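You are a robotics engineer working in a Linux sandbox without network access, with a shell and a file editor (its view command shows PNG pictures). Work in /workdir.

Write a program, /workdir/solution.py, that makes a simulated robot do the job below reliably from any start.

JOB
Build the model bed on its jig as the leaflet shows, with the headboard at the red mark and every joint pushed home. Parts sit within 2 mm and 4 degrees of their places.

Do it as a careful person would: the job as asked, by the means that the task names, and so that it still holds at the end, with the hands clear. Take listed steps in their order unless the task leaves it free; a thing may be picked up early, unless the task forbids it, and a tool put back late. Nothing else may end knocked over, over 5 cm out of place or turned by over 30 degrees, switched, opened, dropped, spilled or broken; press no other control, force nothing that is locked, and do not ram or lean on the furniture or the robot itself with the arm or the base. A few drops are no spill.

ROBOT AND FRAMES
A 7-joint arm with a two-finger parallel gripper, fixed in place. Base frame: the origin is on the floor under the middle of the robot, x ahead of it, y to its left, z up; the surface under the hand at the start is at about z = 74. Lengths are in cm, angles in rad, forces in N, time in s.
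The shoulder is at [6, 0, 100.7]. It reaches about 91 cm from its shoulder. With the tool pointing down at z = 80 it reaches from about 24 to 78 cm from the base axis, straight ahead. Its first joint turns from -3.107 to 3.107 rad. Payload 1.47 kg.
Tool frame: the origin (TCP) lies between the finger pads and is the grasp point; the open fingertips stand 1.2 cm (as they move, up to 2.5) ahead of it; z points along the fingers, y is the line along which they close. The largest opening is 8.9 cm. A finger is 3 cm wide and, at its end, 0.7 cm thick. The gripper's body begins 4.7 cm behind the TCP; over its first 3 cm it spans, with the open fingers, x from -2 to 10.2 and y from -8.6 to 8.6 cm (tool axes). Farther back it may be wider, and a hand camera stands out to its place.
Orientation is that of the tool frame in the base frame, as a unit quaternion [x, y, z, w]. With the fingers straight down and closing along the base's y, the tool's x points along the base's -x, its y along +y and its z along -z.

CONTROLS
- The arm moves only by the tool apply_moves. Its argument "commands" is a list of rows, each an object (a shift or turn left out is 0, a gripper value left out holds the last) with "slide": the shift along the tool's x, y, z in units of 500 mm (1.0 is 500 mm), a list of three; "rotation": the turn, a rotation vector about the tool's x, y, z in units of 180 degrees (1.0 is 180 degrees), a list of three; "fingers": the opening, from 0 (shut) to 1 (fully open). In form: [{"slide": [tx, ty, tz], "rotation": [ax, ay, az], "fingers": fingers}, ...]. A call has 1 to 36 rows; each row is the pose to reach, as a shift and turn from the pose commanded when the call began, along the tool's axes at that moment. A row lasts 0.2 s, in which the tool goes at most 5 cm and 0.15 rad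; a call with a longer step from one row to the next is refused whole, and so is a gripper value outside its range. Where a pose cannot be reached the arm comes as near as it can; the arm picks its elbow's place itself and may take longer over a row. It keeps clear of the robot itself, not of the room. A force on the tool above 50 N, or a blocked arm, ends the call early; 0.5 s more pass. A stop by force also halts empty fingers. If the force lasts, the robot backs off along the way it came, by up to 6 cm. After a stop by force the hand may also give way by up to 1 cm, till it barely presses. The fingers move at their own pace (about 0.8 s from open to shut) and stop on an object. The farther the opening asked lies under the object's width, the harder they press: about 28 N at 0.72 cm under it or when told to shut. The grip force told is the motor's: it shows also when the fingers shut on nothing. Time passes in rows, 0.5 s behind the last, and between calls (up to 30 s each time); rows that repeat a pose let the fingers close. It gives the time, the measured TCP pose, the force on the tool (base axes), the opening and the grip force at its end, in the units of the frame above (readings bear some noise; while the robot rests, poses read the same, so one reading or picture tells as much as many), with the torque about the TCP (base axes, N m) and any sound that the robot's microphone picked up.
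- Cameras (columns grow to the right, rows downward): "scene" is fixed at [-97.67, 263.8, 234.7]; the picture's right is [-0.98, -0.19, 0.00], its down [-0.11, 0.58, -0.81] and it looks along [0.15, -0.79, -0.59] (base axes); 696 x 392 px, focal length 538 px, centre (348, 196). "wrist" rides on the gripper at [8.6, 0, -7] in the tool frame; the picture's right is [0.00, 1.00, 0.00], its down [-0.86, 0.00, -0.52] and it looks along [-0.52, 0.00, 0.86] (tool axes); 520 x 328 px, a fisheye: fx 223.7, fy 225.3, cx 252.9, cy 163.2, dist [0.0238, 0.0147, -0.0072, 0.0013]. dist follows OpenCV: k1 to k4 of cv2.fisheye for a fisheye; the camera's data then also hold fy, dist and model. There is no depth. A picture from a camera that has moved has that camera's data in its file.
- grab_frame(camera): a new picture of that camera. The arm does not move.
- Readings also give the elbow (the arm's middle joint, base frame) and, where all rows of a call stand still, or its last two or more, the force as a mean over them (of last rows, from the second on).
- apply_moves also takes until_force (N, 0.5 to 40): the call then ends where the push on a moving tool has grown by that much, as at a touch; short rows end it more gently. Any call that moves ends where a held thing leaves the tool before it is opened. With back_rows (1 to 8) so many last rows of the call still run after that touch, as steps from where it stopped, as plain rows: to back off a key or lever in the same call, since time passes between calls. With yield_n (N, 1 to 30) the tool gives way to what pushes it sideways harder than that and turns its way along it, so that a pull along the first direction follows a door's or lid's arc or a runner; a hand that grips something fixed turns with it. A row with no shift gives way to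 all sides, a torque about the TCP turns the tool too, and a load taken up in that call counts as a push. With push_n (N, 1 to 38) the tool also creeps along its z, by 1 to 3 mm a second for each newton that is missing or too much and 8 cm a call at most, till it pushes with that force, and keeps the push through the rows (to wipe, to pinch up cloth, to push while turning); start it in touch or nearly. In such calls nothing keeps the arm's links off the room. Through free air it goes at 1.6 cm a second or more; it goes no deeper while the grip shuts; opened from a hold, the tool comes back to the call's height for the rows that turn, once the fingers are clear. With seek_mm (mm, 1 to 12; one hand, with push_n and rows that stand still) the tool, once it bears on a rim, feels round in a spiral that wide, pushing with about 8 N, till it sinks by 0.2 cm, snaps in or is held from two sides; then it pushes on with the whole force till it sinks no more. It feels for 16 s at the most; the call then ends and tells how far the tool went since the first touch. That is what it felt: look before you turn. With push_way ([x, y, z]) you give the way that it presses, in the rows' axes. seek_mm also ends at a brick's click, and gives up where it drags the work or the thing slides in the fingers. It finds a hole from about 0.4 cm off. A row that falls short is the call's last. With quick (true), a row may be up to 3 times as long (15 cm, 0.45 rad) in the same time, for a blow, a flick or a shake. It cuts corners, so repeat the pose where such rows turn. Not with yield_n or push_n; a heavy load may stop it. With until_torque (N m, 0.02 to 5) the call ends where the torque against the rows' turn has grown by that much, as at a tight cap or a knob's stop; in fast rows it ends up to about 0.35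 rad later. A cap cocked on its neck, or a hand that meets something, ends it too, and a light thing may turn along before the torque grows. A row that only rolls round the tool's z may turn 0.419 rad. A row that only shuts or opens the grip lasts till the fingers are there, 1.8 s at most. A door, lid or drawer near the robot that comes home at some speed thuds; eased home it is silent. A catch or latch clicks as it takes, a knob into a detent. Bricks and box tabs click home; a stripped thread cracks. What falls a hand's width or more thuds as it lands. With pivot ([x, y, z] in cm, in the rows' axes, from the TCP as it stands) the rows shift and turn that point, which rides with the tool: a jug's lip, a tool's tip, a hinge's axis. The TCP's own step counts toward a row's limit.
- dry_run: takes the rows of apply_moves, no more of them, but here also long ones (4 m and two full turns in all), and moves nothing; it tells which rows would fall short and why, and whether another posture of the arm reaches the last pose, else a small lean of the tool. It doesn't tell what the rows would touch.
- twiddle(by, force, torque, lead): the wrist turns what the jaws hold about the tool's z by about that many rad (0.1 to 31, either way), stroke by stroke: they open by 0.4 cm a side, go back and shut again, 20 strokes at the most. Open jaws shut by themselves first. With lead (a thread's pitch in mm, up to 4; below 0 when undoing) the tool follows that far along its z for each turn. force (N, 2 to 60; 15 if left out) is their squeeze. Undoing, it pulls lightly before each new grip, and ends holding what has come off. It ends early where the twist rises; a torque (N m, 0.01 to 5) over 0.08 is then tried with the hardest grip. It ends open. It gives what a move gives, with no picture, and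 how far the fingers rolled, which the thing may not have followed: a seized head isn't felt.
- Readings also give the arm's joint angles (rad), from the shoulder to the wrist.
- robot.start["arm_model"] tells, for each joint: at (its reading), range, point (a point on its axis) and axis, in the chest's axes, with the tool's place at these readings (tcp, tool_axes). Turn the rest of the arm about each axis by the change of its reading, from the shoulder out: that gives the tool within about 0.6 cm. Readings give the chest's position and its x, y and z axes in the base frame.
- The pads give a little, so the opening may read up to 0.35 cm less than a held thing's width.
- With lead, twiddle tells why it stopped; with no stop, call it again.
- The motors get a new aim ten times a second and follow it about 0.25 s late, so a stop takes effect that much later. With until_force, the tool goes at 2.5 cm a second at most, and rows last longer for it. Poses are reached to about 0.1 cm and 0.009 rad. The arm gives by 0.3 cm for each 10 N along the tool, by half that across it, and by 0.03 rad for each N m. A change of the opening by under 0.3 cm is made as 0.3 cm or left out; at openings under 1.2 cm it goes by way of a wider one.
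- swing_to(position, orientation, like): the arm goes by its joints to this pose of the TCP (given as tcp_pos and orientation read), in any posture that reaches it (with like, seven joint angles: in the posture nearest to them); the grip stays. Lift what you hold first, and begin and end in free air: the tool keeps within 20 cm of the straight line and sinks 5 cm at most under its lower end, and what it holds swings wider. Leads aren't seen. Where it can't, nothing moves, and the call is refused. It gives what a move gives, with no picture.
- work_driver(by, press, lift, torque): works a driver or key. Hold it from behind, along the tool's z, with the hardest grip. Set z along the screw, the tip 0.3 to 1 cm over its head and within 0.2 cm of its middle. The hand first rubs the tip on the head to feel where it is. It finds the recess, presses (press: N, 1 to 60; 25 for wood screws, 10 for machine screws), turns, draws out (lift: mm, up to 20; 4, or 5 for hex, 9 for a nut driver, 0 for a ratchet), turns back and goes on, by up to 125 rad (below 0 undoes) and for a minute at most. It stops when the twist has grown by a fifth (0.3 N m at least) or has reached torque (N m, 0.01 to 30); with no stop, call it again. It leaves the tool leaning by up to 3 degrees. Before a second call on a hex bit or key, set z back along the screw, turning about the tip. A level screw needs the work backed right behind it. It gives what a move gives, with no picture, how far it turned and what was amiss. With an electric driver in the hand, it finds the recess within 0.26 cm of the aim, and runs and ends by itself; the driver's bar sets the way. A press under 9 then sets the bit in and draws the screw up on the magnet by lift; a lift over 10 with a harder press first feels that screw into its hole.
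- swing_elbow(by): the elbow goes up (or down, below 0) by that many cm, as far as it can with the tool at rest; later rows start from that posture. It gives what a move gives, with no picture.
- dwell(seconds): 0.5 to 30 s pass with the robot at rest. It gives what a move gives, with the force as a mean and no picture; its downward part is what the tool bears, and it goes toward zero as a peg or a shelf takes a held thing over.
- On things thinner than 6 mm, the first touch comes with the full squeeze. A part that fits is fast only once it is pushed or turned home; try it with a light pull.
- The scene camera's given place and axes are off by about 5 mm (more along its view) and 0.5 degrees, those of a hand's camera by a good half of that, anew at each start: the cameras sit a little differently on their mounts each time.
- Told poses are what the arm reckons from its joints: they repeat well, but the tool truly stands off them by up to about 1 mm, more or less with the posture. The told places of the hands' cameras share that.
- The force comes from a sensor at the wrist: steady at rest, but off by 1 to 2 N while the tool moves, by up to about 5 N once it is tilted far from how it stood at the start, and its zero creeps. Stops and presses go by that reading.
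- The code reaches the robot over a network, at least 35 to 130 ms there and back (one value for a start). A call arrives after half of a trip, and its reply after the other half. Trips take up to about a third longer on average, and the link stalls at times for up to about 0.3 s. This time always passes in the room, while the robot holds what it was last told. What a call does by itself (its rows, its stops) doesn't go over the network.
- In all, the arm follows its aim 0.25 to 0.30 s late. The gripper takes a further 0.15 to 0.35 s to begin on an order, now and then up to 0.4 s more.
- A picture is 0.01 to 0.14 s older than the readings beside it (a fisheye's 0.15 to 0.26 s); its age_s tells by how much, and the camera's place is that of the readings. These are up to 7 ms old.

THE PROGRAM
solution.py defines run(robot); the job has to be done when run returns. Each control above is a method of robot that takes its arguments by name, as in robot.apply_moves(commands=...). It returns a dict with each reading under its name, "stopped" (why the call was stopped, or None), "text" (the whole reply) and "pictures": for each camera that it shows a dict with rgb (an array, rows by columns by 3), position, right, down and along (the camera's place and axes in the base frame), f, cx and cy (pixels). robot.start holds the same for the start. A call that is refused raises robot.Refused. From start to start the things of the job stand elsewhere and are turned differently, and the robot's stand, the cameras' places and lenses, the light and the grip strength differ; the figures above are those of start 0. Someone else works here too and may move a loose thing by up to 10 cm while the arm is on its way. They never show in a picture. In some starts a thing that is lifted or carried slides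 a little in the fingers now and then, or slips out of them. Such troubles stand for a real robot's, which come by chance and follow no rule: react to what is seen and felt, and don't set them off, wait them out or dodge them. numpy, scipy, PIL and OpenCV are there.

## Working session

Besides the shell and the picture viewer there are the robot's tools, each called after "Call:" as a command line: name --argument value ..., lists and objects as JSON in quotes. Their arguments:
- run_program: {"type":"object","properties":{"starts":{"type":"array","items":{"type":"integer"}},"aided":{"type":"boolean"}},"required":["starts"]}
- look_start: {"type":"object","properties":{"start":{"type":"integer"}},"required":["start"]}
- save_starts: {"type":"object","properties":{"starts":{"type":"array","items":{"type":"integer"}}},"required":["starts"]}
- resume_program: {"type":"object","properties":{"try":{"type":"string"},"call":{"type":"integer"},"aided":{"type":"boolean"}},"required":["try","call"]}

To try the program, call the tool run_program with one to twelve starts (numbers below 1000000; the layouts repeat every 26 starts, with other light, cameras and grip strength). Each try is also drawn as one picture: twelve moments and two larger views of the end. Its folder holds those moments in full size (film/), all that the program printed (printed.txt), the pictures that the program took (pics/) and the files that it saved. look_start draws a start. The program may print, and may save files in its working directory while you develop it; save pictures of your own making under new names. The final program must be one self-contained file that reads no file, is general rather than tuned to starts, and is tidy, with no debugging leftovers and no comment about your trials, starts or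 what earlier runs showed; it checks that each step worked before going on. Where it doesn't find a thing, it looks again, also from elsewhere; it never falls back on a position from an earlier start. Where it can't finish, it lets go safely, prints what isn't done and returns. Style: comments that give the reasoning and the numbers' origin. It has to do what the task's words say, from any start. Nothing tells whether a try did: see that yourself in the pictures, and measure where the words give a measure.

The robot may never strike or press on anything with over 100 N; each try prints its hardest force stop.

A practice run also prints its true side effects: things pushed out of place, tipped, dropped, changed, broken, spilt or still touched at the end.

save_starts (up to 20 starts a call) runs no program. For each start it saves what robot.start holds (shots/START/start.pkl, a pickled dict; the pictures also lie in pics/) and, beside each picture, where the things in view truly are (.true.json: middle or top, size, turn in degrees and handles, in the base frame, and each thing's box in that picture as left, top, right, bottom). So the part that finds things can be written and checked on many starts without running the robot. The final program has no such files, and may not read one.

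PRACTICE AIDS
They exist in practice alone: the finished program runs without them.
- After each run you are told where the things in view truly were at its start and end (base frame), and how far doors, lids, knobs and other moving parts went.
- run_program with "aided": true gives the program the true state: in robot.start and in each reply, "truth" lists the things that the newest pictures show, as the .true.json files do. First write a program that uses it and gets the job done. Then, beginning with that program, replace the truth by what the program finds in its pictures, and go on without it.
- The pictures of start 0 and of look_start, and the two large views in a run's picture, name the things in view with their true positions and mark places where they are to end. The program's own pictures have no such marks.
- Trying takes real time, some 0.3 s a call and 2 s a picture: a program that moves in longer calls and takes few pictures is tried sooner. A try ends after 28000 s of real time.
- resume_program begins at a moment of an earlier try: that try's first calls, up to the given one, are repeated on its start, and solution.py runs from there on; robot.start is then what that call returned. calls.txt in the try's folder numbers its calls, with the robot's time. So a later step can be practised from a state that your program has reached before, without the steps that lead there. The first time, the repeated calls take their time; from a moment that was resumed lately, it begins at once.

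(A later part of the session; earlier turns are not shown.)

```bash
cd /workdir && cat dev/src/35_find.py
```

```text
# ----------------------------------------------------------------------------------------------
# Finding things: a plan of the bench suggests places, and the edges in the pictures decide
# ----------------------------------------------------------------------------------------------

BENCH_AREA = (20, -60), (96, 80)    # all of the bench that the arm can reach


def tints(rgb):
    """Redness, yellowness and lightness as logarithms: light and colour cast only add to them."""
    red, green, blue = np.moveaxis(np.log(rgb + 8), -1, 0)
    return np.stack([red - green, green - blue, green], -1)


class Plan:
    """The views redrawn as one picture from straight above, on a level plane."""

    CELL = 0.2

    def __init__(self, views, low, high, height):
        self.low, self.height = np.array(low, float), height
        x, y = np.meshgrid(*(np.arange(a, b, self.CELL) for a, b in zip(low, high)))
        grid = np.stack([x, y, np.full_like(x, height)], -1)
        total, weights, least_red = 0, 1e-12, np.full(x.shape, 9.0)
        for view in views:
            sight = view.pose[:3, 3] - grid
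            steep = unit(sight)[..., 2]
            pixels = view.pixels(grid)
            usable = view.shows(pixels) & (steep > 0.55)
            tint = tints(view.colours(pixels))
            weight = usable * steep ** 8
            total, weights = total + tint * weight[..., None], weights + weight
            least_red = np.where(usable, np.minimum(least_red, tint[..., 0]), least_red)
        self.seen = least_red < 9
        mean = total / weights[..., None]
        self.bare = np.median(mean[self.seen], axis=0)
        self.tint = np.where(self.seen[..., None], mean - self.bare, 0).astype(np.float32)
        self.unexplained = self.seen.astype(np.uint8)
        # A cell that looks red from every side lies in a part, not behind one.
        self.red = np.where(self.seen, least_red - self.bare[0], 0).astype(np.float32)

    def wood(self, wood):
        """About 1 on that wood and 0 on the bench. The limits lie half way between the woods'
        tints: redness 0.3 and more for cherry, 0.15 for the dark plank and 1 for the mark."""
        redness, yellowness, lightness = np.moveaxis(self.tint, -1, 0)
        if wood == "mark":
            return np.clip((redness - 0.55) / 0.3, 0, 1)
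        if wood == "cherry":
            return np.clip((self.red - 0.05) / 0.2, 0, 1)
        if wood == "dark":
            return np.clip(self.red / 0.1, 0, 1) * np.clip(-lightness / 0.4 - 1, 0, 1)
        # Pale wood is only a little lighter than the bench, so it is told from what lies round it.
        ridge = cv2.morphologyEx(cv2.blur(lightness + 1.5 * yellowness, (3, 3)), cv2.MORPH_TOPHAT, np.ones((13, 13)))
        return np.clip((ridge - 0.04) / 0.2, 0, 1) * (self.red < 0.1)

    def erase(self, thing):
        outline = np.round((thing.corners()[:, :2] - self.low) / self.CELL).astype(np.int32)
        cv2.fillConvexPoly(self.unexplained, cv2.convexHull(outline), 0)

    def bars(self, wood, length, width, count):
        """The best places for a bar of that wood and size, as (score, x, y, yaw)."""
        image = (self.wood(wood) * cv2.erode(self.unexplained, np.ones((3, 3)))).astype(np.float32)
        side = int(np.hypot(*image.shape))
        half_length, half_width = length / 2 / self.CELL, width / 2 / self.CELL

        def mean(picture, along, across, at=(0, 0)):
            box = cv2.blur(picture, (int(along) | 1, int(across) | 1))
            return [np.roll(box, (round(k * at[1]), round(k * at[0])), (0, 1)) for k in (-1, 1)]

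        best, yaws = np.zeros(image.shape, np.float32), np.zeros(image.shape)
        # From one yaw to the next, the bar's ends move by half a centimetre.
        for yaw in np.arange(0, np.pi, min(1 / length, 0.15)):
            warp = cv2.getRotationMatrix2D(np.array(image.shape[::-1]) / 2, np.degrees(yaw), 1)
            warp[:, 2] += (side - np.array(image.shape[::-1])) / 2
            level = cv2.warpAffine(image, warp, (side, side))
            inner = mean(level, 2 * half_length - 2, 2 * half_width - 2)[0]
            flanks = mean(level, 2 * half_length, 3, (0, half_width + 3))
            tips = mean(level, 7, 2 * half_width - 2, (half_length - 5, 0))
            beyond = mean(level, 3, 2 * half_width - 2, (half_length + 3, 0))
            score = (inner - np.maximum(*flanks) / 2 - np.minimum(*flanks) / 2) / 2 + (sum(tips) - sum(beyond)) / 4
            score = np.minimum(score, 1.5 * (inner - np.minimum(*flanks)))
            score = cv2.warpAffine(score, warp, image.shape[::-1], flags=cv2.WARP_INVERSE_MAP | cv2.INTER_LINEAR)
            yaws[score > best] = yaw
            best = np.maximum(best, score)
        peaks = np.argwhere((best > 0.2) & (best == cv2.dilate(best, np.ones((9, 9)))))
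        found = [(best[r, c], *(self.low + self.CELL * np.array([c, r])), yaws[r, c]) for r, c in peaks]
        return sorted(found, reverse=True)[:count]


def rests(kind, any_way=False):
    """The ways a part can lie with its longer side along x: as the kit is laid out, or on any face."""
    shape, found = SHAPES[kind], {}
    for axes in np.round(Rotation.create_group("O").as_matrix()):
        length, width, _ = np.abs(axes) @ shape.size
        if length >= width and (any_way or axes[2, 0 if kind == "post" else 2] == 1):
            look = np.round((shape.points - shape.centre) @ axes.T * 100).astype(int)
            found.setdefault(frozenset(map(tuple, look)), axes)
    return list(found.values())


def nearest_views(views, thing, count):
    """The views that show most of the thing, largest."""
    points = carry(thing.pose, thing.shape.points[::7])

    def worth(view):
        return (view.shows(view.pixels(points)) / ((points - view.pose[:3, 3]) ** 2).sum(1)).sum()
    return sorted(views, key=worth, reverse=True)[:count]


def evidence(views, thing, scene):
    """How many of the thing's edge points lie on an edge in the views, and how many should:
    each for the edges along the part and for those across it, which alone show a lengthwise shift."""
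    found, expected = np.zeros(2), np.zeros(2)
    for view in views:
        points, tangents = sightings(view, thing, scene)
        if len(points):
            _, offset, clarity = view.edges(points, tangents, 2)
            across = (np.abs(tangents @ thing.lengthwise) < 0.5).astype(int)
            found += np.bincount(across, np.sqrt(clarity) * np.exp(-0.5 * (offset / 0.7) ** 2), 2)
            expected += np.bincount(across, minlength=2)
    return found, expected


def merit(views, thing, scene):
    """The evidence beyond chance: a wrong guess meets some edge about three times in ten."""
    found, expected = evidence(views, thing, scene)
    return (found - 0.3 * expected).sum()


def borne_out(views, thing, scene):
    found, expected = evidence(views, thing, scene)
    return found.sum() > 0.5 * expected.sum() + 5 and found[1] > 0.35 * expected[1]


def refine(views, thing, scene, give, anchor=None):
    """Fit one thing, also trying shifts along its length that are too long for a fit to catch."""
    fit(views, [Body([thing], give, anchor)], scene, (8, 6, 4, 3, 2))
    start, scores = thing.pose, {}
    for slide in np.arange(-12, 13) * 0.125:
        thing.pose = shift(*(slide * thing.lengthwise)) @ start
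        found, expected = evidence(views, thing, scene)
        scores[slide] = found[1] - 0.3 * expected[1] - abs(slide)
    thing.pose = shift(*(max(scores, key=scores.get) * thing.lengthwise)) @ start
    fit(views, [Body([thing], give, anchor)], scene, (3, 2, 2))


LYING = (1, 1, 0.01, 0.001, 0.001, 0.1)     # the give of a part that lies on something level


def overlap(one, other):
    """Whether two things would run into each other by more than a fit can be off."""
    for a, b in ((one, other), (other, one)):
        core = carry(a.pose, a.shape.centre + (a.shape.points - a.shape.centre) * (1 - 0.6 / a.shape.size))
        local = carry(inverse(b.pose), core)[:, None]
        if ((local > b.shape.cells[:, 0]) & (local < b.shape.cells[:, 1])).all(-1).any():
            return True
    return False


def search(views, plan, floor, wanted, scene, any_way=False):
    """Find the wanted kinds of part (a list, with repeats) lying at the height of floor, among
    the known things of the scene. The best borne out are taken first; their marks are then wiped
    off the plan, so that fainter ones come up in the next pass."""
    wanted, found, tried = list(wanted), [], {}
    for thing in scene:
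        if thing.corners()[:, 2].max() > floor + 0.3:
            plan.erase(thing)
    for _ in range(4):
        for kind in set(wanted):
            shape = SHAPES[kind]
            for number, axes in enumerate(rests(kind, any_way)):
                length, width, height = np.abs(axes) @ shape.size
                for _, x, y, yaw in plan.bars(shape.wood, length, width, wanted.count(kind) + 3):
                    key = kind, number, round(x, 1), round(y, 1)
                    if key not in tried:
                        thing = Thing(kind, shift(x, y, floor + height / 2) @ turn(z=yaw) @ frame(axes)
                                      @ shift(*-shape.centre))
                        near = nearest_views(views, thing, 6)
                        around = [thing] + [t for t in scene + found if t.distance(thing.centre) < 20]
                        fit(near, [Body([thing], LYING)], around, (6, 5, 4, 3, 2, 2))
                        tried[key] = thing, merit(near, thing, around), borne_out(near, thing, around)
        before = len(found)
        for thing, _, good in sorted(tried.values(), key=lambda guess: -guess[1]):
            if good and thing.kind in wanted and not any(overlap(thing, other) for other in scene + found):
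                wanted.remove(thing.kind)
                found.append(thing)
                plan.erase(thing)
        if not wanted or len(found) == before:
            break
    return found


def find_jig(views, bench):
    """The jig, by its red mark; fitting it also tells the camera's true place on the tool."""
    best, best_merit = None, 0
    for _, x, y, yaw in Plan(views, *BENCH_AREA, bench + SHAPES["jig"].size[2]).bars("mark", 10, 1.6, 3):
        for side in (-1, 1):
            jig = Thing("jig", shift(x, y, bench) @ turn(z=yaw + side * np.pi / 2) @ shift(x=-MARK_X))
            near = nearest_views(views, jig, 8)
            fit(near, [Body([jig], (1, 1, 0.5, 0.001, 0.001, 0.1))], [jig], (12, 10, 8, 6, 5, 4, 3))
            # Till the camera's place is known, the views disagree and the edges fit only loosely.
            found, expected = evidence(near, jig, [jig])
            if (found - 0.15 * expected).sum() > best_merit:
                best, best_merit = jig, (found - 0.15 * expected).sum()
    return best
```

```bash
cd /workdir && cat dev/src/40_arm.py dev/src/45_room.py
```

```text
# ----------------------------------------------------------------------------------------------
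# The arm
# ----------------------------------------------------------------------------------------------

class Trouble(Exception):
    """A step did not go as planned."""


class Kinematics:
    """The arm model of robot.start, for choosing grips and postures that the arm can reach."""

    def __init__(self, start):
        model = start["arm_model"]
        chest = frame(np.array(start["chest axes"], float).T, start["chest position"])
        self.rest, self.range = np.array(model["at"]), np.array(model["range"])
        self.axes = unit(np.array(model["axis"]) @ chest[:3, :3].T)
        self.points = carry(chest, model["point"])
        axes = Rotation.from_matrix(np.array(model["tool_axes"]).T).as_matrix()
        self.tool = chest @ frame(axes, model["tcp"])
        self.shoulder = self.points[1]
        self.length = np.linalg.norm(np.diff(self.points[1::2], axis=0), axis=1).sum()
        self.wrist = carry(inverse(self.tool), self.points[5])

    def forward(self, joints):
        turns = Rotation.from_rotvec(self.axes * (joints - self.rest)[:, None]).as_matrix()
        pose, axes, points = np.eye(4), [], []
        for rot, axis, point in zip(turns, self.axes, self.points):
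            axes.append(pose[:3, :3] @ axis)
            points.append(carry(pose, point))
            pose = pose @ frame(rot, point - rot @ point)
        return pose @ self.tool, np.array(axes), np.array(points)

    def bearing(self, position):
        return np.arctan2(position[1] - self.shoulder[1], position[0] - self.shoulder[0])

    def spare(self, pose):
        """How much farther the arm could stretch. The wrist joint lies on a circle round the tool's z."""
        x, y, z = carry(inverse(pose), self.shoulder)
        return self.length - np.hypot(np.hypot(x, y) - np.hypot(*self.wrist[:2]), z - self.wrist[2])

    def swivel(self, pose):
        """The tool's yaw, counted from the direction away from the shoulder. Joint 7 is at
        about minus this, so it must never pass through half a turn."""
        return wrap(np.arctan2(pose[0, 1], -pose[1, 1]) - self.bearing(pose[:3, 3]))

    def solve(self, pose, joints=None):
        """Joint angles for a tool pose, in the plain elbow-up posture unless others are given
        to start from; None if there are none."""
        if joints is None:
            joints = [self.bearing(pose[:3, 3]), 0.5, 0, 1.6, 0, 1.0, -self.swivel(pose)]
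        joints = np.array(joints, float)
        for _ in range(40):
            now, axes, points = self.forward(joints)
            # 30 cm of shift weigh as much as 1 rad of turn.
            error = np.r_[(pose[:3, 3] - now[:3, 3]) / 30, twist(pose @ inverse(now))[3:]]
            if np.abs(error).max() < 5e-4:
                return joints
            jacobian = np.vstack([np.cross(axes, now[:3, 3] - points).T / 30, axes.T])
            step = jacobian.T @ np.linalg.solve(jacobian @ jacobian.T + 1e-3 * np.eye(6), error)
            step *= min(1, 0.4 / np.abs(step).max())
            joints = np.clip(joints + step, self.range[:, 0] + 0.05, self.range[:, 1] - 0.05)
        return None


class Arm:
    """Moves the tool along straight lines and keeps the newest readings."""

    def __init__(self, robot):
        self.robot = robot
        self.kinematics = Kinematics(robot.start)
        self.read(robot.start)
        self.aim = self.pose.copy()

    def read(self, reply):
        self.reply = reply
        self.pose = frame(Rotation.from_quat(reply["orientation"]).as_matrix(), reply["tcp_pos"])
        self.force = np.array(reply["contact_force"], float)
        self.opening = reply["grip_width"]
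        self.joints = np.array(reply["joint angles"], float)

    def follow(self, poses, opening=None, **options):
        """One row for each pose. Returns None, or why the arm stopped on the way."""
        poses = list(poses)
        while poses:
            rows, sent, origin = [], [self.aim], inverse(self.aim)
            while poses and len(rows) < 36:
                step = twist(origin @ poses[0])
                if rows and np.linalg.norm(step[3:]) > 2.8:
                    break
                rows.append({"slide": (step[:3] / 50).tolist(), "rotation": (step[3:] / np.pi).tolist()})
                if opening is not None:
                    rows[-1]["fingers"] = float(np.clip(opening / FULL_OPENING, 0, 1))
                sent.append(poses.pop(0))
            self.read(self.robot.apply_moves(commands=rows, **options))
            why = self.reply["stopped"] or ("out of reach" if "out of reach" in self.reply["text"] else None)
            if why:
                self.aim = self.halted(sent)
                return why
            self.aim = sent[-1]
        return None

    def halted(self, sent):
        """After a stop, the pose commanded lies on the rows' line, as far along as the tool got."""
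        points = np.array([pose[:3, 3] for pose in sent])
        way = unit(points[-1] - points[0])
        aim = shift(*(way * (way @ (self.pose[:3, 3] - points[0])))) @ sent[0]
        error = twist(inverse(aim) @ self.pose)
        return aim if np.abs(error[:3]).max() < 0.3 and np.abs(error[3:]).max() < 0.02 else self.pose.copy()

    def settle(self):
        """In free air the tool scatters evenly round the pose commanded, which tells where that is."""
        self.aim = self.aim @ untwist(0.5 * twist(inverse(self.aim) @ self.pose))

    def line(self, start, goal, step=4.0):
        """Poses from start to goal, within the limits of a row (5 cm, 0.15 rad). The yaw goes
        the way round that joint 7 allows."""
        kin = self.kinematics
        yaws = [kin.swivel(p) + kin.bearing(p[:3, 3]) for p in (start, goal)]
        tilts = [turn(z=-yaw) @ frame(p[:3, :3]) for yaw, p in zip(yaws, (start, goal))]
        tilt = twist(inverse(tilts[0]) @ tilts[1])[3:]
        way = goal[:3, 3] - start[:3, 3]
        angle = abs(yaws[1] - yaws[0]) + np.linalg.norm(tilt)
        count = int(np.ceil(max(np.linalg.norm(way) / step, angle / 0.14, 1e-6)))
        return [shift(*(start[:3, 3] + k * way)) @ turn(z=yaws[0] + k * (yaws[1] - yaws[0]))
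                @ tilts[0] @ turn(*(k * tilt)) for k in np.arange(1, count + 1) / count]

    def move(self, *goals, step=4.0, rest=0, **options):
        """Go through the goals and stay there for so many rows; returns like follow."""
        poses = [self.aim]
        for goal in goals:
            poses += self.line(poses[-1], goal, step)
        return self.follow(poses[1:] + poses[-1:] * rest, **options)

    def swing(self, goal):
        """Go by the joints, into the plain posture."""
        joints = self.kinematics.solve(goal)
        if joints is None:
            raise Trouble("a pose is out of reach")
        self.read(self.robot.swing_to(position=goal[:3, 3].tolist(), like=joints.tolist(),
                                      orientation=Rotation.from_matrix(goal[:3, :3]).as_quat().tolist()))
        self.aim = self.pose.copy()


# ----------------------------------------------------------------------------------------------
# Keeping clear of the room
# ----------------------------------------------------------------------------------------------

def lattice(low, high, spacing):
    """Points on the faces of a box."""
    ticks = [np.linspace(a, b, int(np.ceil((b - a) / spacing)) + 1) for a, b in zip(low, high)]
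    points = np.stack(np.meshgrid(*ticks), -1).reshape(-1, 3)
    return points[(np.isclose(points, low) | np.isclose(points, high)).any(1)]


@functools.lru_cache(None)
def hand_points(opening, margin):
    """The outside of the hand in the tool frame, the fingers thickened by the margin. The body
    is as given, 0.3 cm larger: links (which close in with the fingers), housing, camera and wrist."""
    grown, links = np.array([margin, margin, 0]), max(5.8, 4.5 + opening / 2)
    fingers = [lattice(np.array(low) - grown, np.array(high) + grown, 0.4) for low, high in finger_boxes(opening)]
    body = [((-2.3, -links, -7.7), (2.3, links, -4.4)), ((-4.1, -5.8, -15), (4.1, 5.8, -7.7)),
            ((2.3, -4, -13), (10.7, 4, -4.4)), ((-6, -6, -30), (6, 6, -15))]
    return np.vstack(fingers + [lattice(low, high, 0.9) for low, high in body])


class Room:
    """The height of everything on the bench, as a map."""

    CELL = 0.1

    def __init__(self, plan, jig, parts):
        """Starts from what a plan at bench height shows besides the jig and the parts."""
        self.low, self.bench = plan.low, np.float32(plan.height)
        for thing in [jig] + parts:
            plan.erase(thing)
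        redness, yellowness, lightness = np.moveaxis(cv2.blur(plan.tint, (3, 3)), -1, 0)
        x = plan.low[0] + plan.CELL * np.arange(plan.seen.shape[1])
        heights = np.zeros(plan.seen.shape, np.float32)
        # Wares such as trays count as 4 cm high (the tray is 3.5). What is dark in front of the parts is the floor.
        wares = (plan.red > 0.15) | ((lightness < -1) & (x > jig.centre[0] - 15))
        for patch in self._patches(wares & (cv2.erode(plan.unexplained, np.ones((7, 7))) > 0), 15, 1):
            heights[patch] = 4
        # Leaflets stand at the back, leaning away at 60 degrees; paper is 0.12 bluer than the bench.
        for patch in self._patches((redness + yellowness < -0.085) & (lightness > -0.15) & (x > jig.centre[0] + 8), 3, 25):
            front = np.where(patch.any(1), x[patch.argmax(1)], x[-1]).astype(np.float32)
            rise = 1 + 1.9 * (x - cv2.erode(front[:, None], np.ones((21, 1))))
            heights = np.maximum(heights, rise.clip(max=35) * np.maximum.accumulate(patch, axis=1))
        scale = plan.CELL / self.CELL
        heights = cv2.dilate(heights.astype(np.float32), np.ones((3, 3)))
        self.clutter = self.bench + cv2.resize(heights, None, fx=scale, fy=scale, interpolation=cv2.INTER_NEAREST)
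        # Between the places where the kit was laid out there is surely bench.
        self.used = self._fill(np.zeros(self.clutter.shape, np.uint8), np.vstack([t.corners() for t in parts]), 1) > 0

    def _fill(self, chart, points, value):
        cells = np.round((points[:, :2] - self.low) / self.CELL).astype(np.int32)
        return cv2.fillConvexPoly(chart, cv2.convexHull(cells), value)

    @staticmethod
    def _patches(mask, speck, gap):
        """The mask as convex patches of 10 square cm or more, specks dropped and gaps bridged (cells)."""
        mask = cv2.morphologyEx(mask.astype(np.uint8), cv2.MORPH_OPEN, np.ones((speck, speck)))
        count, labels = cv2.connectedComponents(cv2.dilate(mask, np.ones((gap, gap))))
        for label in range(1, count):
            cells = np.argwhere((labels == label) & (mask > 0))[:, ::-1].astype(np.int32)
            if len(cells) * Plan.CELL ** 2 > 10:
                yield cv2.fillConvexPoly(np.zeros_like(mask), cv2.convexHull(cells), 1) > 0

    def heights(self, things):
        heights = self.clutter.copy()
        blocks = [carry(thing.pose, corners(*cell)) for thing in things for cell in thing.shape.cells]
        for block in sorted(blocks, key=lambda block: block[:, 2].max()):
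            self._fill(heights, block, block[:, 2].max())
        return np.maximum(heights, self.clutter)

    def read(self, chart, points):
        index = np.round((points[:, :2] - self.low) / self.CELL).astype(int)
        index = np.clip(index, 0, np.array(chart.shape[::-1]) - 1)
        return chart[index[:, 1], index[:, 0]]

    def headroom(self, heights, points):
        """How far the lowest of the points is above whatever is under it."""
        return (points[:, 2] - self.read(heights, points)).min()
```

```bash
cd /workdir && cat dev/src/50_plan.py
```

```text
# ----------------------------------------------------------------------------------------------
# Choosing grips and paths
# ----------------------------------------------------------------------------------------------

# part: the part's pose, turned by one of its symmetries; hold: the tool in that frame
Grip = collections.namedtuple("Grip", "cost part hold width opening")
LOOK_HEIGHT = 7.0       # from this far above its grip, the camera has a part's ends in view


def grip_options(thing, rolls):
    """Ways to take a part by its y faces, as (cost, part, tool). Leaning the tool between the
    faces, or gripping off centre, brings far places within reach; so does a roll, at the price
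    of tipping the part as the fingers shut."""
    shape = thing.shape
    width = shape.size[1]
    top, bottom = thing.corners()[:, 2].max(), thing.corners()[:, 2].min()
    for k, side in itertools.product(range(shape.symmetry), (1, -1)):
        part = thing.pose @ turn(z=2 * np.pi * k / shape.symmetry)
        closing = side * part[:3, 1]
        if abs(closing[2]) > 0.3:
            continue
        yaw = np.arctan2(closing[0], -closing[1])
        ahead = np.array([np.cos(yaw), np.sin(yaw), 0])
        length = np.abs(ahead @ part[:3, :3]) @ shape.size
        spots = [x for x in np.arange(-4, 5) * 1.5 if x == 0 or abs(x) < length / 2 - 1.4]
        depths = {min(d, top - bottom - 0.2) for d in ((3.2, 2.2) if length < 4 else (2.0, 1.5, 1.1, 0.65))}
        for lean, roll in itertools.product(np.arange(-3, 7) * 0.15, rolls):
            tool = tool_pose((0, 0, 0), yaw, lean) @ turn(x=roll) @ shift(z=-tip_reach(width))
            # The pads' lowest corner goes to the depth, and the middle of their hold on the spot.
            lowest = 1.5 * abs(np.sin(lean)) + (width / 2 + 0.7) * abs(np.sin(roll))
            for along, depth in itertools.product(spots, depths):
                spot = thing.centre + (along + 0.9 * np.sin(lean)) * ahead
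                spot[2] = top - depth + lowest
                # A plain bar shows a slide in the fingers only if its end is in the picture,
                # which ends 9.5 cm from an upright tool.
                blind = len(shape.cells) == 1 and length / 2 - along > 9.4 + 8 * lean
                yield ((along / 5) ** 2 + (max(depths) - depth) / 2 + 15 * abs(roll) + 1.5 * blind,
                       part, shift(*spot) @ tool)


class Planner:
    def __init__(self, arm, room):
        self.arm, self.kinematics, self.room = arm, arm.kinematics, room

    def outward(self, pose, by):
        bearing = self.kinematics.bearing(pose[:3, 3])
        return shift(by * np.cos(bearing), by * np.sin(bearing)) @ pose

    def strain(self, tool, rise):
        """The cost of a tool pose that is come at from so far above. Upright is best: the push
        then runs along the fingers. So are a wrist near its middle and an arm not quite stretched."""
        spare = min(self.kinematics.spare(tool), self.kinematics.spare(shift(z=rise) @ tool))
        tilt, swivel = np.arccos(-tool[2, 2].clip(-1, 1)), abs(self.kinematics.swivel(tool))
        if spare < 0.3 or tilt > 1 or swivel > 2.6:
            return np.inf
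        return 4 * tilt ** 2 + 0.03 * swivel ** 4 + 0.2 * max(0, 2.5 - spare) ** 2

    def clear(self, heights, tool, opening, margin=0.15):
        return self.room.headroom(heights, carry(tool, hand_points(round(opening, 1), margin))) > 0.05

    def grip(self, thing, others, seat=None, entry=0, rolls=(0,)):
        """The easiest grip that can take the thing where it lies and put it on the seat, or None."""
        heights, width = self.room.heights(others), thing.shape.size[1]
        options = []
        for cost, part, tool in grip_options(thing, rolls):
            cost += self.strain(tool, LOOK_HEIGHT)
            if seat is not None and cost < np.inf:
                cost += self.strain(seat @ inverse(part) @ tool, entry + 2)
            if cost < np.inf:
                options += [(cost + tight, part, tool, spare) for spare, tight in ((1.6, 0), (0.9, 0.15), (0.5, 0.5))]
        for cost, part, tool, spare in sorted(options, key=lambda option: option[0]):
            ends = [(tool, spare)] + ([] if seat is None else [(seat @ inverse(part) @ tool, 0.6)])
            if (all(self.clear(heights, pose, width + spare) for pose, spare in ends)
                    and all(self.kinematics.solve(pose) is not None for pose, _ in ends)):
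                return Grip(cost, part, inverse(part) @ tool, width, width + spare)
        return None

    def lay_bys(self, kind, others, jig):
        """Free places near the jig to stand a part upright, those farthest from everything first."""
        shape = SHAPES[kind]
        free = (self.room.heights(others) <= self.room.bench) & self.room.used
        space = cv2.distanceTransform(free.astype(np.uint8), cv2.DIST_L2, 3) * self.room.CELL
        spine = np.linspace(-1, 1, 15)[:, None] * (shape.size[0] / 2, 0, 0)
        places = []
        for x, y, yaw in itertools.product(np.arange(-26, 9, 2), np.arange(-28, 29, 2), np.arange(8) * np.pi / 4):
            pose = shift(jig.centre[0] + x, jig.centre[1] + y, self.room.bench) @ turn(z=yaw)
            room = self.room.read(space, carry(pose, spine)).min() - shape.size[1] / 2
            if room > 1.5:
                places.append((room, pose))
        chosen = []
        for _, pose in sorted(places, key=lambda place: -place[0]):
            if all(np.linalg.norm(pose[:3, 3] - other[:3, 3]) > 8 or pose[:3, 0] @ other[:3, 0] < 0.9 for other in chosen):
                chosen.append(pose)
                yield pose

    def detour(self, thing, others, jig, seat, entry):
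        """A place to set the thing down from where it can be seated easily, and the grip for it."""
        for rolls in ((0,), (-0.24, -0.12, 0.12, 0.24)):
            if self.grip(thing, others, rolls=rolls) is None:
                continue
            ways = []
            for place in itertools.islice(self.lay_bys(thing.kind, others, jig), 40):
                first = self.grip(thing, others, place, 0, rolls)
                second = first and self.grip(Thing(thing.kind, place), others, seat, entry)
                if second:
                    ways.append((first.cost + 3 * second.cost, place, first))
                if len(ways) == 6:
                    break
            if ways:
                return min(ways, key=lambda way: way[0])[1:]
        return None, None

    def within_reach(self, pose):
        for _ in range(60):
            if self.kinematics.spare(pose) > 0.3:
                break
            pose = self.outward(pose, -0.5)
        return pose

    def vantage(self, tool, things):
        """The tool pose, drawn in till it can be reached with the open hand well clear of everything."""
        heights = cv2.dilate(self.room.heights(things), np.ones((41, 41)))
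        tool = self.within_reach(tool)
        while self.room.headroom(heights, carry(tool, hand_points(FULL_OPENING, 0))) < 2:
            tool = self.within_reach(shift(z=1) @ self.outward(tool, -0.7))
        return tool

    def path(self, goal, things, body, least):
        """Poses that take the body (points in the tool frame) up, across and down to the goal. On
        the way across it keeps 1.5 cm from all things, and as far above the least height."""
        heights = np.maximum(cv2.dilate(self.room.heights(things), np.ones((31, 31))), least)
        start = self.arm.aim
        for rise, pull in sorted(itertools.product(range(0, 30, 2), (0, 8, 16)), key=sum):
            level = max(start[2, 3], goal[2, 3]) + rise
            ends = [self.within_reach(shift(z=level - pose[2, 3]) @ pose) for pose in (start, goal)]
            across = self.arm.line(*ends)
            bow = np.sin(np.pi * np.arange(1, len(across) + 1) / len(across))
            across = [self.outward(pose, -pull * k) for pose, k in zip(across, bow)]
            if all(self.room.headroom(heights, carry(pose, body)) > 1.5 for pose in ends[:1] + across):
                # The arm cuts corners by about one row, so it pauses above both ends.
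                return ends[:1] * 2 + [self.within_reach(pose) for pose in across] + ends[1:] + [goal]
        raise Trouble("no free path")
```

```bash
cd /workdir && cat dev/src/60_build.py; cat dev/dbg.py dev/x_run.py dev/mk.sh dev/sn.py
```

```text
# ----------------------------------------------------------------------------------------------
# Building
# ----------------------------------------------------------------------------------------------

# Camera places 28 cm over the bench, with the hand's yaw and lean: three overlapping rows over
# all that the arm can reach, then two views with the hand turned, which show up the mount's error.
SURVEY = [(40, -30, -0.4, 0.25), (40, -8, 0, 0.2), (40, 14, 0, 0.2), (38, 36, 0.2, 0.25), (36, 58, 0.5, 0.25),
          (54, 60, 0.4, 0.5), (53, 42, 0.2, 0.4), (54, 24, 0, 0.35), (54, 2, 0, 0.35), (54, -22, -0.2, 0.4),
          (62, -42, -0.4, 0.55), (71, -24, -0.2, 0.5), (71, -4, 0, 0.5), (70, 16, 0, 0.5), (67, 38, 0.2, 0.55),
          (54, 26, 1.7, 0), (54, 2, -1.4, 0)]
BENCH_HEIGHT = 74.0


HOME = 0.14     # a seated part reads up to 0.07 cm high, one caught in a lead-in 0.17 cm and more


class Builder:
    def __init__(self, robot):
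        self.robot, self.arm = robot, Arm(robot)
        self.camera = Camera(robot.start["pictures"]["wrist"], self.arm.pose)
        self.jig, self.loose, self.built = None, [], {}
        self.held = self.hold = None    # the part in the fingers, and the tool's pose in its frame
        self.lost_at = None             # where a part was last seen that has to be looked for

    @property
    def assembly(self):
        return [self.jig, *self.built.values()]

    @property
    def scene(self):
        return self.assembly + self.loose

    def others(self, thing):
        return [other for other in self.scene if other is not thing]

    def around(self, thing, reach=15):
        return [thing] + [other for other in self.others(thing) if other.distance(thing.centre) < reach]

    # ---- Looking ----

    def look(self):
        # A picture is up to 0.26 s old; the rest at the end of each move covers that.
        picture = self.robot.grab_frame(camera="wrist")["pictures"]["wrist"]
        return View(self.camera, picture["rgb"], self.arm.pose, self.arm.opening)

    def camera_at(self, x, y, z, yaw, lean):
        tool = tool_pose((0, 0, 0), yaw, lean)
        return shift(*((x, y, z) - carry(tool, self.camera.mount[:3, 3]))) @ tool

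    def survey(self):
        """Find the jig, the parts and whatever else is in the way. If something is missed, the
        round is made again from a few centimetres aside."""
        arm, views = self.arm, []
        arm.move(shift(z=max(0, BENCH_HEIGHT + 28 - arm.pose[2, 3])) @ arm.aim, opening=FULL_OPENING)
        arm.swing(tool_pose((44, np.clip(arm.pose[1, 3], -15, 15), BENCH_HEIGHT + 30), 0, 0.2))
        for aside in (0, -7, 7):
            for x, y, yaw, lean in SURVEY:
                arm.move(self.camera_at(x - abs(aside) / 2, y + aside, BENCH_HEIGHT + 28, yaw, lean), step=4.8, rest=1)
                views.append(self.look())
            dump("survey", views)  #D
            self.jig = find_jig(views, BENCH_HEIGHT)
            if self.jig is None:
                continue
            fit(views, [Body([self.jig], (1, 1, 0.5, 0.001, 0.001, 0.1))], [self.jig],
                (12, 10, 8, 6, 5, 4, 3, 3, 2), calibrate=True)
            bench = self.jig.pose[2, 3]
            self.loose = search(views, Plan(views, *BENCH_AREA, bench + 0.9), bench,
                                [step.kind for step in STEPS], [self.jig])
            log("survey", len(self.loose))  #D
            if len(self.loose) == len(STEPS):
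                break
        if self.jig is None or not borne_out(views, self.jig, self.scene):
            raise Trouble("the jig was not found")
        fit(views, [Body([thing], (1, 1, 0.5, 0.003, 0.003, 0.1)) for thing in self.scene], self.scene,
            (6, 5, 4, 3, 3, 2, 2, 2, 2), calibrate=True)
        for thing in self.loose:
            self.tell_side(nearest_views(views, thing, 6), thing)
        self.surveyed = self.jig.pose
        self.room = Room(Plan(views, *BENCH_AREA, self.jig.pose[2, 3]), self.jig, self.loose)
        self.planner = Planner(arm, self.room)
        log("survey", twist(self.jig.pose), self.camera.mount[:3, 3])  #D

    def tell_side(self, views, thing):
        """Turn a rail end for end if its pockets show on the other side. Says whether it did."""
        if thing.shape.symmetry > 1:
            return False
        turned = Thing(thing.kind, thing.pose @ turn(z=np.pi))
        rest = self.around(thing)[1:]
        gain = merit(views, turned, rest + [turned]) - merit(views, thing, rest + [thing])
        log(f"  side {thing.kind} {gain:.1f}")  #D
        if gain > 1:
            thing.pose = turned.pose
        return gain > 1

    def look_round(self, place):
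        """Five views of a place, from around it."""
        views = []
        for dx, dy, yaw in ((-3, -9, -0.3), (7, -6, -0.2), (7, 6, 0.2), (-3, 9, 0.3), (-9, 0, 0)):
            x, y = place[:2] + (dx, dy)
            yaw += self.arm.kinematics.bearing((x, y)) / 2
            tool = self.camera_at(x, y, self.room.bench + 24, yaw, 0.3 if np.hypot(x, y) < 62 else 0.5)
            self.travel(self.planner.vantage(tool, self.scene), FULL_OPENING)
            views.append(self.look())
            snap(views[-1], self.scene)  #D
        return views

    def find_again(self):
        """Look round the place where a part went missing, then farther and farther from it,
        till all parts are accounted for."""
        place, views = self.lost_at, []
        for dx, dy in ((0, 0), (-12, 12), (-12, -12), (8, 16), (8, -16)):
            views += self.look_round(place + (dx, dy, 0))
            for thing in list(self.loose):
                near, around = nearest_views(views, thing, 4), self.around(thing)
                if thing.distance(place) < 20 and evidence(near, thing, around)[1].sum() > 150:
                    refine(near, thing, around, LYING)
                    if not borne_out(near, thing, around):
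                        self.loose.remove(thing)
            area = place[:2] - 38, place[:2] + 38
            for floor, any_way in ((0, False), (0, True), (1.8, True)):
                floor += self.room.bench
                if self.missing():
                    self.loose += search(views, Plan(views, *area, floor + 0.7), floor, self.missing(), self.scene, any_way)
            log(" find again", place, self.missing())  #D
            if not self.missing():
                break
        self.lost_at = None

    def missing(self):
        known = collections.Counter(thing.kind for thing in self.scene)
        return list((collections.Counter(step.kind for step in STEPS) - known).elements())

    def find_work(self, views, near):
        """The tool stands up to a millimetre off its reading, by an amount that depends on the
        posture; so the work is fitted afresh, as it appears from here."""
        back = self.surveyed @ inverse(self.jig.pose)
        for thing in self.assembly:
            thing.pose = back @ thing.pose
        body = Body(self.assembly, (0.15, 0.15, 0.1, 0.002, 0.002, 0.004), shift(*near))
        fit(views, [body], self.scene + [self.held] * bool(self.held), (6, 4, 3, 2, 2, 2))
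        return body.moved  #D

    def sight(self):
        """Find the held part, which may have slid in the fingers, and the work in one picture."""
        view, held, tool = self.look(), self.held, self.arm.pose
        pads = tool @ shift(z=tip_reach(self.arm.opening) - 1)
        expected, give = tool @ inverse(self.hold), (0.5, 0.08, 0.4, 0.01, 0.08, 0.005)
        held.pose = expected
        refine([view], held, [held], give, pads)
        if not borne_out([view], held, [held]):
            guesses = []
            for tilt, sink in itertools.product(np.arange(-4, 5) * 0.12, (0, 0.6)):
                guess = Thing(held.kind, pads @ shift(z=sink) @ turn(y=tilt) @ inverse(pads) @ expected)
                refine([view], guess, [guess], give, pads)
                guesses.append((merit([view], guess, [guess]), guess.pose))
            held.pose = max(guesses, key=lambda guess: guess[0])[1]
            log("  HAND searched")  #D
        work = self.find_work([view], held.centre)
        snap(view, self.assembly + [held])  #D
        log("  hand", twist(inverse(pads) @ held.pose @ inverse(expected) @ pads), "work", work[:3], evs([view], held, [held]))  #D
        if not borne_out([view], held, [held]):
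            raise Trouble("the part in the fingers cannot be made out")
        self.hold = inverse(held.pose) @ tool

    # ---- Moving ----

    def move(self, *goals, **options):
        """A move with a check that the part is still in the fingers; returns why it stopped."""
        why = self.arm.move(*goals, **options)
        if self.held and abs(self.arm.opening - self.held.shape.size[1]) > 0.4:
            log("  DROP", why, self.arm.opening, self.arm.pose[:3, 3])  #D
            self.lost_at, self.held = self.arm.pose[:3, 3].copy(), None
            raise Trouble("a part slipped out of the fingers")
        return why

    def travel(self, goal, opening=None):
        body = hand_points(round(max(self.arm.opening, opening or 0), 1), 0)
        if self.held:
            shape = self.held.shape
            body = np.vstack([body, carry(inverse(self.hold), lattice(shape.low, shape.high, 1))])
        # Loose parts may have been moved, so the way leads above the tallest of them throughout.
        least = max([self.room.bench] + [thing.corners()[:, 2].max() for thing in self.loose])
        why = self.move(*self.planner.path(goal, self.scene, body, least), step=4.8, rest=1, opening=opening)
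        if why:
            raise Trouble(f"stopped on the way: {why}")
        self.arm.settle()

    def align(self, pose):
        """Bring the held part to the pose. The arm lands within about half a millimetre of its
        aim, which is all the play that the joints have, so it corrects by its readings."""
        arm, shape = self.arm, self.held.shape
        foot = corners(shape.low, shape.high)[::2]
        for _ in range(4):
            now = arm.pose @ inverse(self.hold)
            miss = np.abs(carry(inverse(pose) @ now, foot) - foot).max(0)
            if miss[:2].max() < 0.06 and miss[2] < 0.2:
                break
            self.move(pose @ inverse(now) @ arm.aim, step=1, rest=1)
        log("  align", _, twist(inverse(pose) @ arm.pose @ inverse(self.hold)))  #D

    def above(self, pose):
        """How far the held part is above the pose."""
        return carry(self.arm.pose @ inverse(self.hold), self.held.shape.centre)[2] - carry(pose, self.held.shape.centre)[2]

    def lower(self, pose, force):
        """Straight down till the part bears with the force; returns how far above the pose that is.
        At 1.25 cm a second the stop's lag adds about 4 N."""
        why = self.move(shift(z=-self.above(pose) - 1) @ self.arm.aim, step=0.25, rest=1, until_force=force)
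        log("  lower", why and why[:18], twist(inverse(pose) @ self.arm.pose @ inverse(self.hold)), self.arm.force)  #D
        return self.above(pose)

    # ---- Handling ----

    def pick(self, thing, grip):
        """Take the thing, after a close look that it lies as the grip was planned for."""
        arm, planned = self.arm, thing.pose
        self.travel(shift(z=LOOK_HEIGHT) @ grip.part @ grip.hold, grip.opening)
        views, around = [self.look()], self.around(thing)
        for other in around:
            if other in self.loose and (other is thing or evidence(views, other, around)[1].sum() > 100):
                refine(views, other, around, (0.3, 0.3, 0.05, 0.002, 0.002, 0.03))
                if other is thing or not borne_out(views, other, around):  #D
                    log("  see", other.kind, other is thing, evs(views, other, around))  #D
                if not borne_out(views, other, around):
                    snap(views[0], around)  #D
                    self.lost_at = other.centre
                    raise Trouble("a part is not where it was")
        snap(views[0], around)  #D
        if self.tell_side(views, thing):
            raise Trouble("a rail lies the other way round")
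        part = thing.pose @ inverse(planned) @ grip.part
        tool = part @ grip.hold
        if not self.planner.clear(self.room.heights(self.others(thing)), tool, grip.opening, 0.05):
            raise Trouble("the fingers have no room")
        over = thing.corners()[:, 2].max() + 1 - carry(tool, hand_points(round(grip.opening, 1), 0))[:, 2].min()
        why = arm.move(shift(z=min(over, LOOK_HEIGHT)) @ tool, step=3) or arm.move(tool, step=0.5, rest=1, until_force=6)
        if not why:
            arm.follow([arm.aim], opening=0)
        log(" pick", thing.kind, f"cost {grip.cost:.1f} moved", twist(inverse(planned) @ thing.pose)[[0, 1, 5]], why, "w", arm.opening, arm.reply["finger_force"])  #D
        if why or abs(arm.opening - grip.width) > 0.3:
            self.lost_at = thing.centre
            self.let_go(grip.opening)
            raise Trouble("the grip missed")
        self.loose.remove(thing)
        self.held, self.hold = thing, inverse(part) @ arm.pose
        thing.pose = part

    def let_go(self, opening):
        self.held = None
        self.arm.follow([self.arm.aim], opening=opening)
        self.arm.move(self.planner.within_reach(shift(z=LOOK_HEIGHT) @ self.arm.aim), step=2, rest=1)

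    def set_down(self, place):
        held = self.held
        self.travel(shift(z=1.5) @ place @ self.hold)
        self.sight()
        self.move(shift(z=0.5) @ place @ self.hold, step=1)
        self.lower(place, 3)
        held.pose = self.arm.pose @ inverse(self.hold)
        self.loose.append(held)
        self.let_go(held.shape.size[1] + 1)

    def seat(self, step):
        """Slide the held part into its joints and push it home. The joints have short lead-ins, on
        which a part can wedge: a small circle under a light push frees it; if not, look again."""
        arm, held = self.arm, self.held
        self.travel(shift(z=step.entry + 1.2) @ self.jig.pose @ step.seat @ self.hold)
        height = step.entry + 0.3
        for radius in (0.1, 0.12, 0.18, 0.25):
            self.sight()
            seat = self.jig.pose @ step.seat
            if not self.planner.clear(self.room.heights(self.scene), seat @ self.hold, arm.opening + 0.4, 0):
                raise Trouble("the part has slid too far in the fingers")
            self.align(shift(z=height) @ seat)
            checkpoint(self, "hover")  #D
            left = self.lower(seat, 7)
            for _ in range(2):      # cross rails and posts have two lead-ins, one below the other
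                if left > HOME:
                    centre = shift(z=-0.35) @ arm.aim
                    self.move(*(shift(radius * np.cos(a), radius * np.sin(a)) @ centre
                                for a in np.arange(9) * np.pi / 4), centre)
                    log("  WIGGLE", self.above(seat), arm.force)  #D
                    if self.above(seat) > left - 0.15 and self.above(seat) > HOME:
                        break
                    left = self.lower(seat, 7)
            if left < HOME:
                self.let_go(held.shape.size[1] + 0.7)
                held.pose = seat
                self.built[step.name] = held
                return
            height = min(left + 0.6, step.entry + 0.3)
            self.move(shift(z=height - self.above(seat) + 0.3) @ arm.aim, step=0.5, rest=1)
        raise Trouble("the part does not go in")

    def check(self, step):
        """With the hand lifted: the part has to show where it belongs."""
        views, thing = [self.look()], self.built[step.name]
        self.find_work(views, thing.centre)
        out = []  #D
        for name, part in self.built.items():  #D
            seen = Thing(part.kind, part.pose); scene = self.others(part) + [seen]  #D
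            if evidence(views, seen, scene)[1].sum() < 40: continue  #D
            refine(views, seen, scene, (0.2, 0.2, 0.15, 0.02, 0.02, 0.02))  #D
            d = (seen.corners() - part.corners()); e = evidence(views, seen, scene)  #D
            if part is thing or np.abs(d).max() > .2 or not borne_out(views, seen, scene):  #D
                out.append(f"{name}:{np.abs(d[:, :2]).max():.2f}/{d[:, 2].max():.2f} {evs(views, seen, scene)}")  #D
        snap(views[0], self.assembly)  #D
        log("  check", " | ".join(out))  #D

    def fetch(self, step):
        """Take a part for the step, in a grip that can seat it; by way of a lay-by if need be."""
        seat = self.jig.pose @ step.seat
        for _ in range(3):
            choices = [(self.planner.grip(thing, self.others(thing), seat, step.entry), thing)
                       for thing in self.loose if thing.kind == step.kind]
            if not choices:
                self.lost_at = self.jig.centre
                raise Trouble(f"no {step.kind} was found")
            grip, thing = min(choices, key=lambda choice: choice[0].cost if choice[0] else np.inf)
            if grip is None or grip.cost > 3:
                place, first = self.planner.detour(thing, self.others(thing), self.jig, seat, step.entry)
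                if first:
                    self.pick(thing, first)
                    self.set_down(place)
                    continue
            if grip is None:
                break
            return self.pick(thing, grip)
        raise Trouble(f"the {step.kind} cannot be gripped")

    def put_aside(self):
        """Stand the held part on a free place."""
        held, heights = self.held, self.room.heights(self.scene)
        for place in self.planner.lay_bys(held.kind, self.scene, self.jig):
            tool = place @ self.hold
            if self.planner.strain(tool, 2) < np.inf and self.planner.clear(heights, tool, held.shape.size[1] + 1):
                return self.set_down(place)
        raise Trouble("there is no place to put the part down")

    def do(self, step):
        for attempt in range(8):
            try:
                if self.held:
                    self.put_aside()
                if self.lost_at is not None:
                    self.find_again()
                self.fetch(step)
                self.seat(step)
                return self.check(step)
            except Trouble as trouble:
                log(" TROUBLE", trouble); checkpoint(self, "trouble")  #D
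                print(f"{step.name}: {trouble}")
        raise Trouble(f"the {step.name} could not be fitted")


import pickle
np.set_printoptions(precision=3,suppress=True,linewidth=200)
LOG=open('log.txt','w'); NS=[0]; NC=[0]
def log(*a): print(*a,file=LOG,flush=True)
def dump(name,views): pickle.dump([(v.image.astype(np.uint8),v.tool) for v in views],open(name+'.pkl','wb'))
def snap(v,things):
    NS[0]+=1
    pickle.dump((v.image.astype(np.uint8),v.tool,v.camera.mount,v.opening,[(t.kind,t.pose) for t in things]),open(f'v{NS[0]:03d}.pkl','wb'))
    log(f'   [v{NS[0]} call {NC[0]}]')
def checkpoint(b,tag):
    T=lambda t:None if t is None else (t.kind,t.pose)
    pickle.dump(dict(jig=T(b.jig),loose=[T(t) for t in b.loose],built={k:T(t) for k,t in b.built.items()},held=T(b.held),hold=b.hold,aim=b.arm.aim,reply={k:v for k,v in b.arm.reply.items() if k not in('pictures','truth')},
      cam=b.camera.__dict__,surveyed=b.surveyed,kin=b.arm.kinematics.__dict__),open(f'c{NC[0]:04d}.pkl','wb'))
    if not hasattr(b,'roomsaved'):
        b.roomsaved=1; np.savez_compressed('room.npz',**b.room.__dict__)
    log(f'   <checkpoint {tag} call {NC[0]}>')
class Counted:
    def __init__(s,r): s.r=r; s.start=r.start; s.Refused=r.Refused
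    def __getattr__(s,n):
        def f(**k):
            NC[0]+=1
            return getattr(s.r,n)(**k)
        return f
def evs(views,t,scene):
    f,e=evidence(views,t,scene); return f'ev {f[0]:.0f}/{e[0]:.0f} {f[1]:.0f}/{e[1]:.0f}'
def run(robot):
    import time
    b=Builder(Counted(robot)); b.survey()
    try:
        for step in STEPS:
            log(step.name,b.arm.reply['clock'],time.strftime('%X')); checkpoint(b,'step'); b.do(step)
    except Trouble as e: print('GAVE UP',e)
    for v in b.look_round(b.jig.centre): pass
#!/bin/bash
cd /workdir; cat dev/src/*.py "$@" > solution.py; python3 -m py_compile solution.py; rm -rf __pycache__
exec(open('/workdir/dev/common.py').read())
def load_snap(d,n):
    im,tool,mount,op,T=pickle.load(open(f'{d}/v{n:03d}.pkl','rb'))
    st=pickle.load(open('/workdir/shots/0/start.pkl','rb'))
    cam=Camera(st['pictures']['wrist'],toolof(st)); cam.mount=mount
    return View(cam,im,tool,op),[Thing(*t) for t in T]
if __name__=='__main__':
    d=glob.glob('/workdir/runs/'+sys.argv[1]+'*')[0]; I=[]
    sc=float(os.environ.get('SC',1.5))
    for n in sys.argv[2:]:
        v,T=load_snap(d,abs(int(n))); im=draw(v,T if int(n)>0 else [],sc=sc); cv2.putText(im,n,(5,25),0,.8,(0,255,255),2); I.append(im)
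    sheet(I,min(len(I),int(1600/520/sc)))
```

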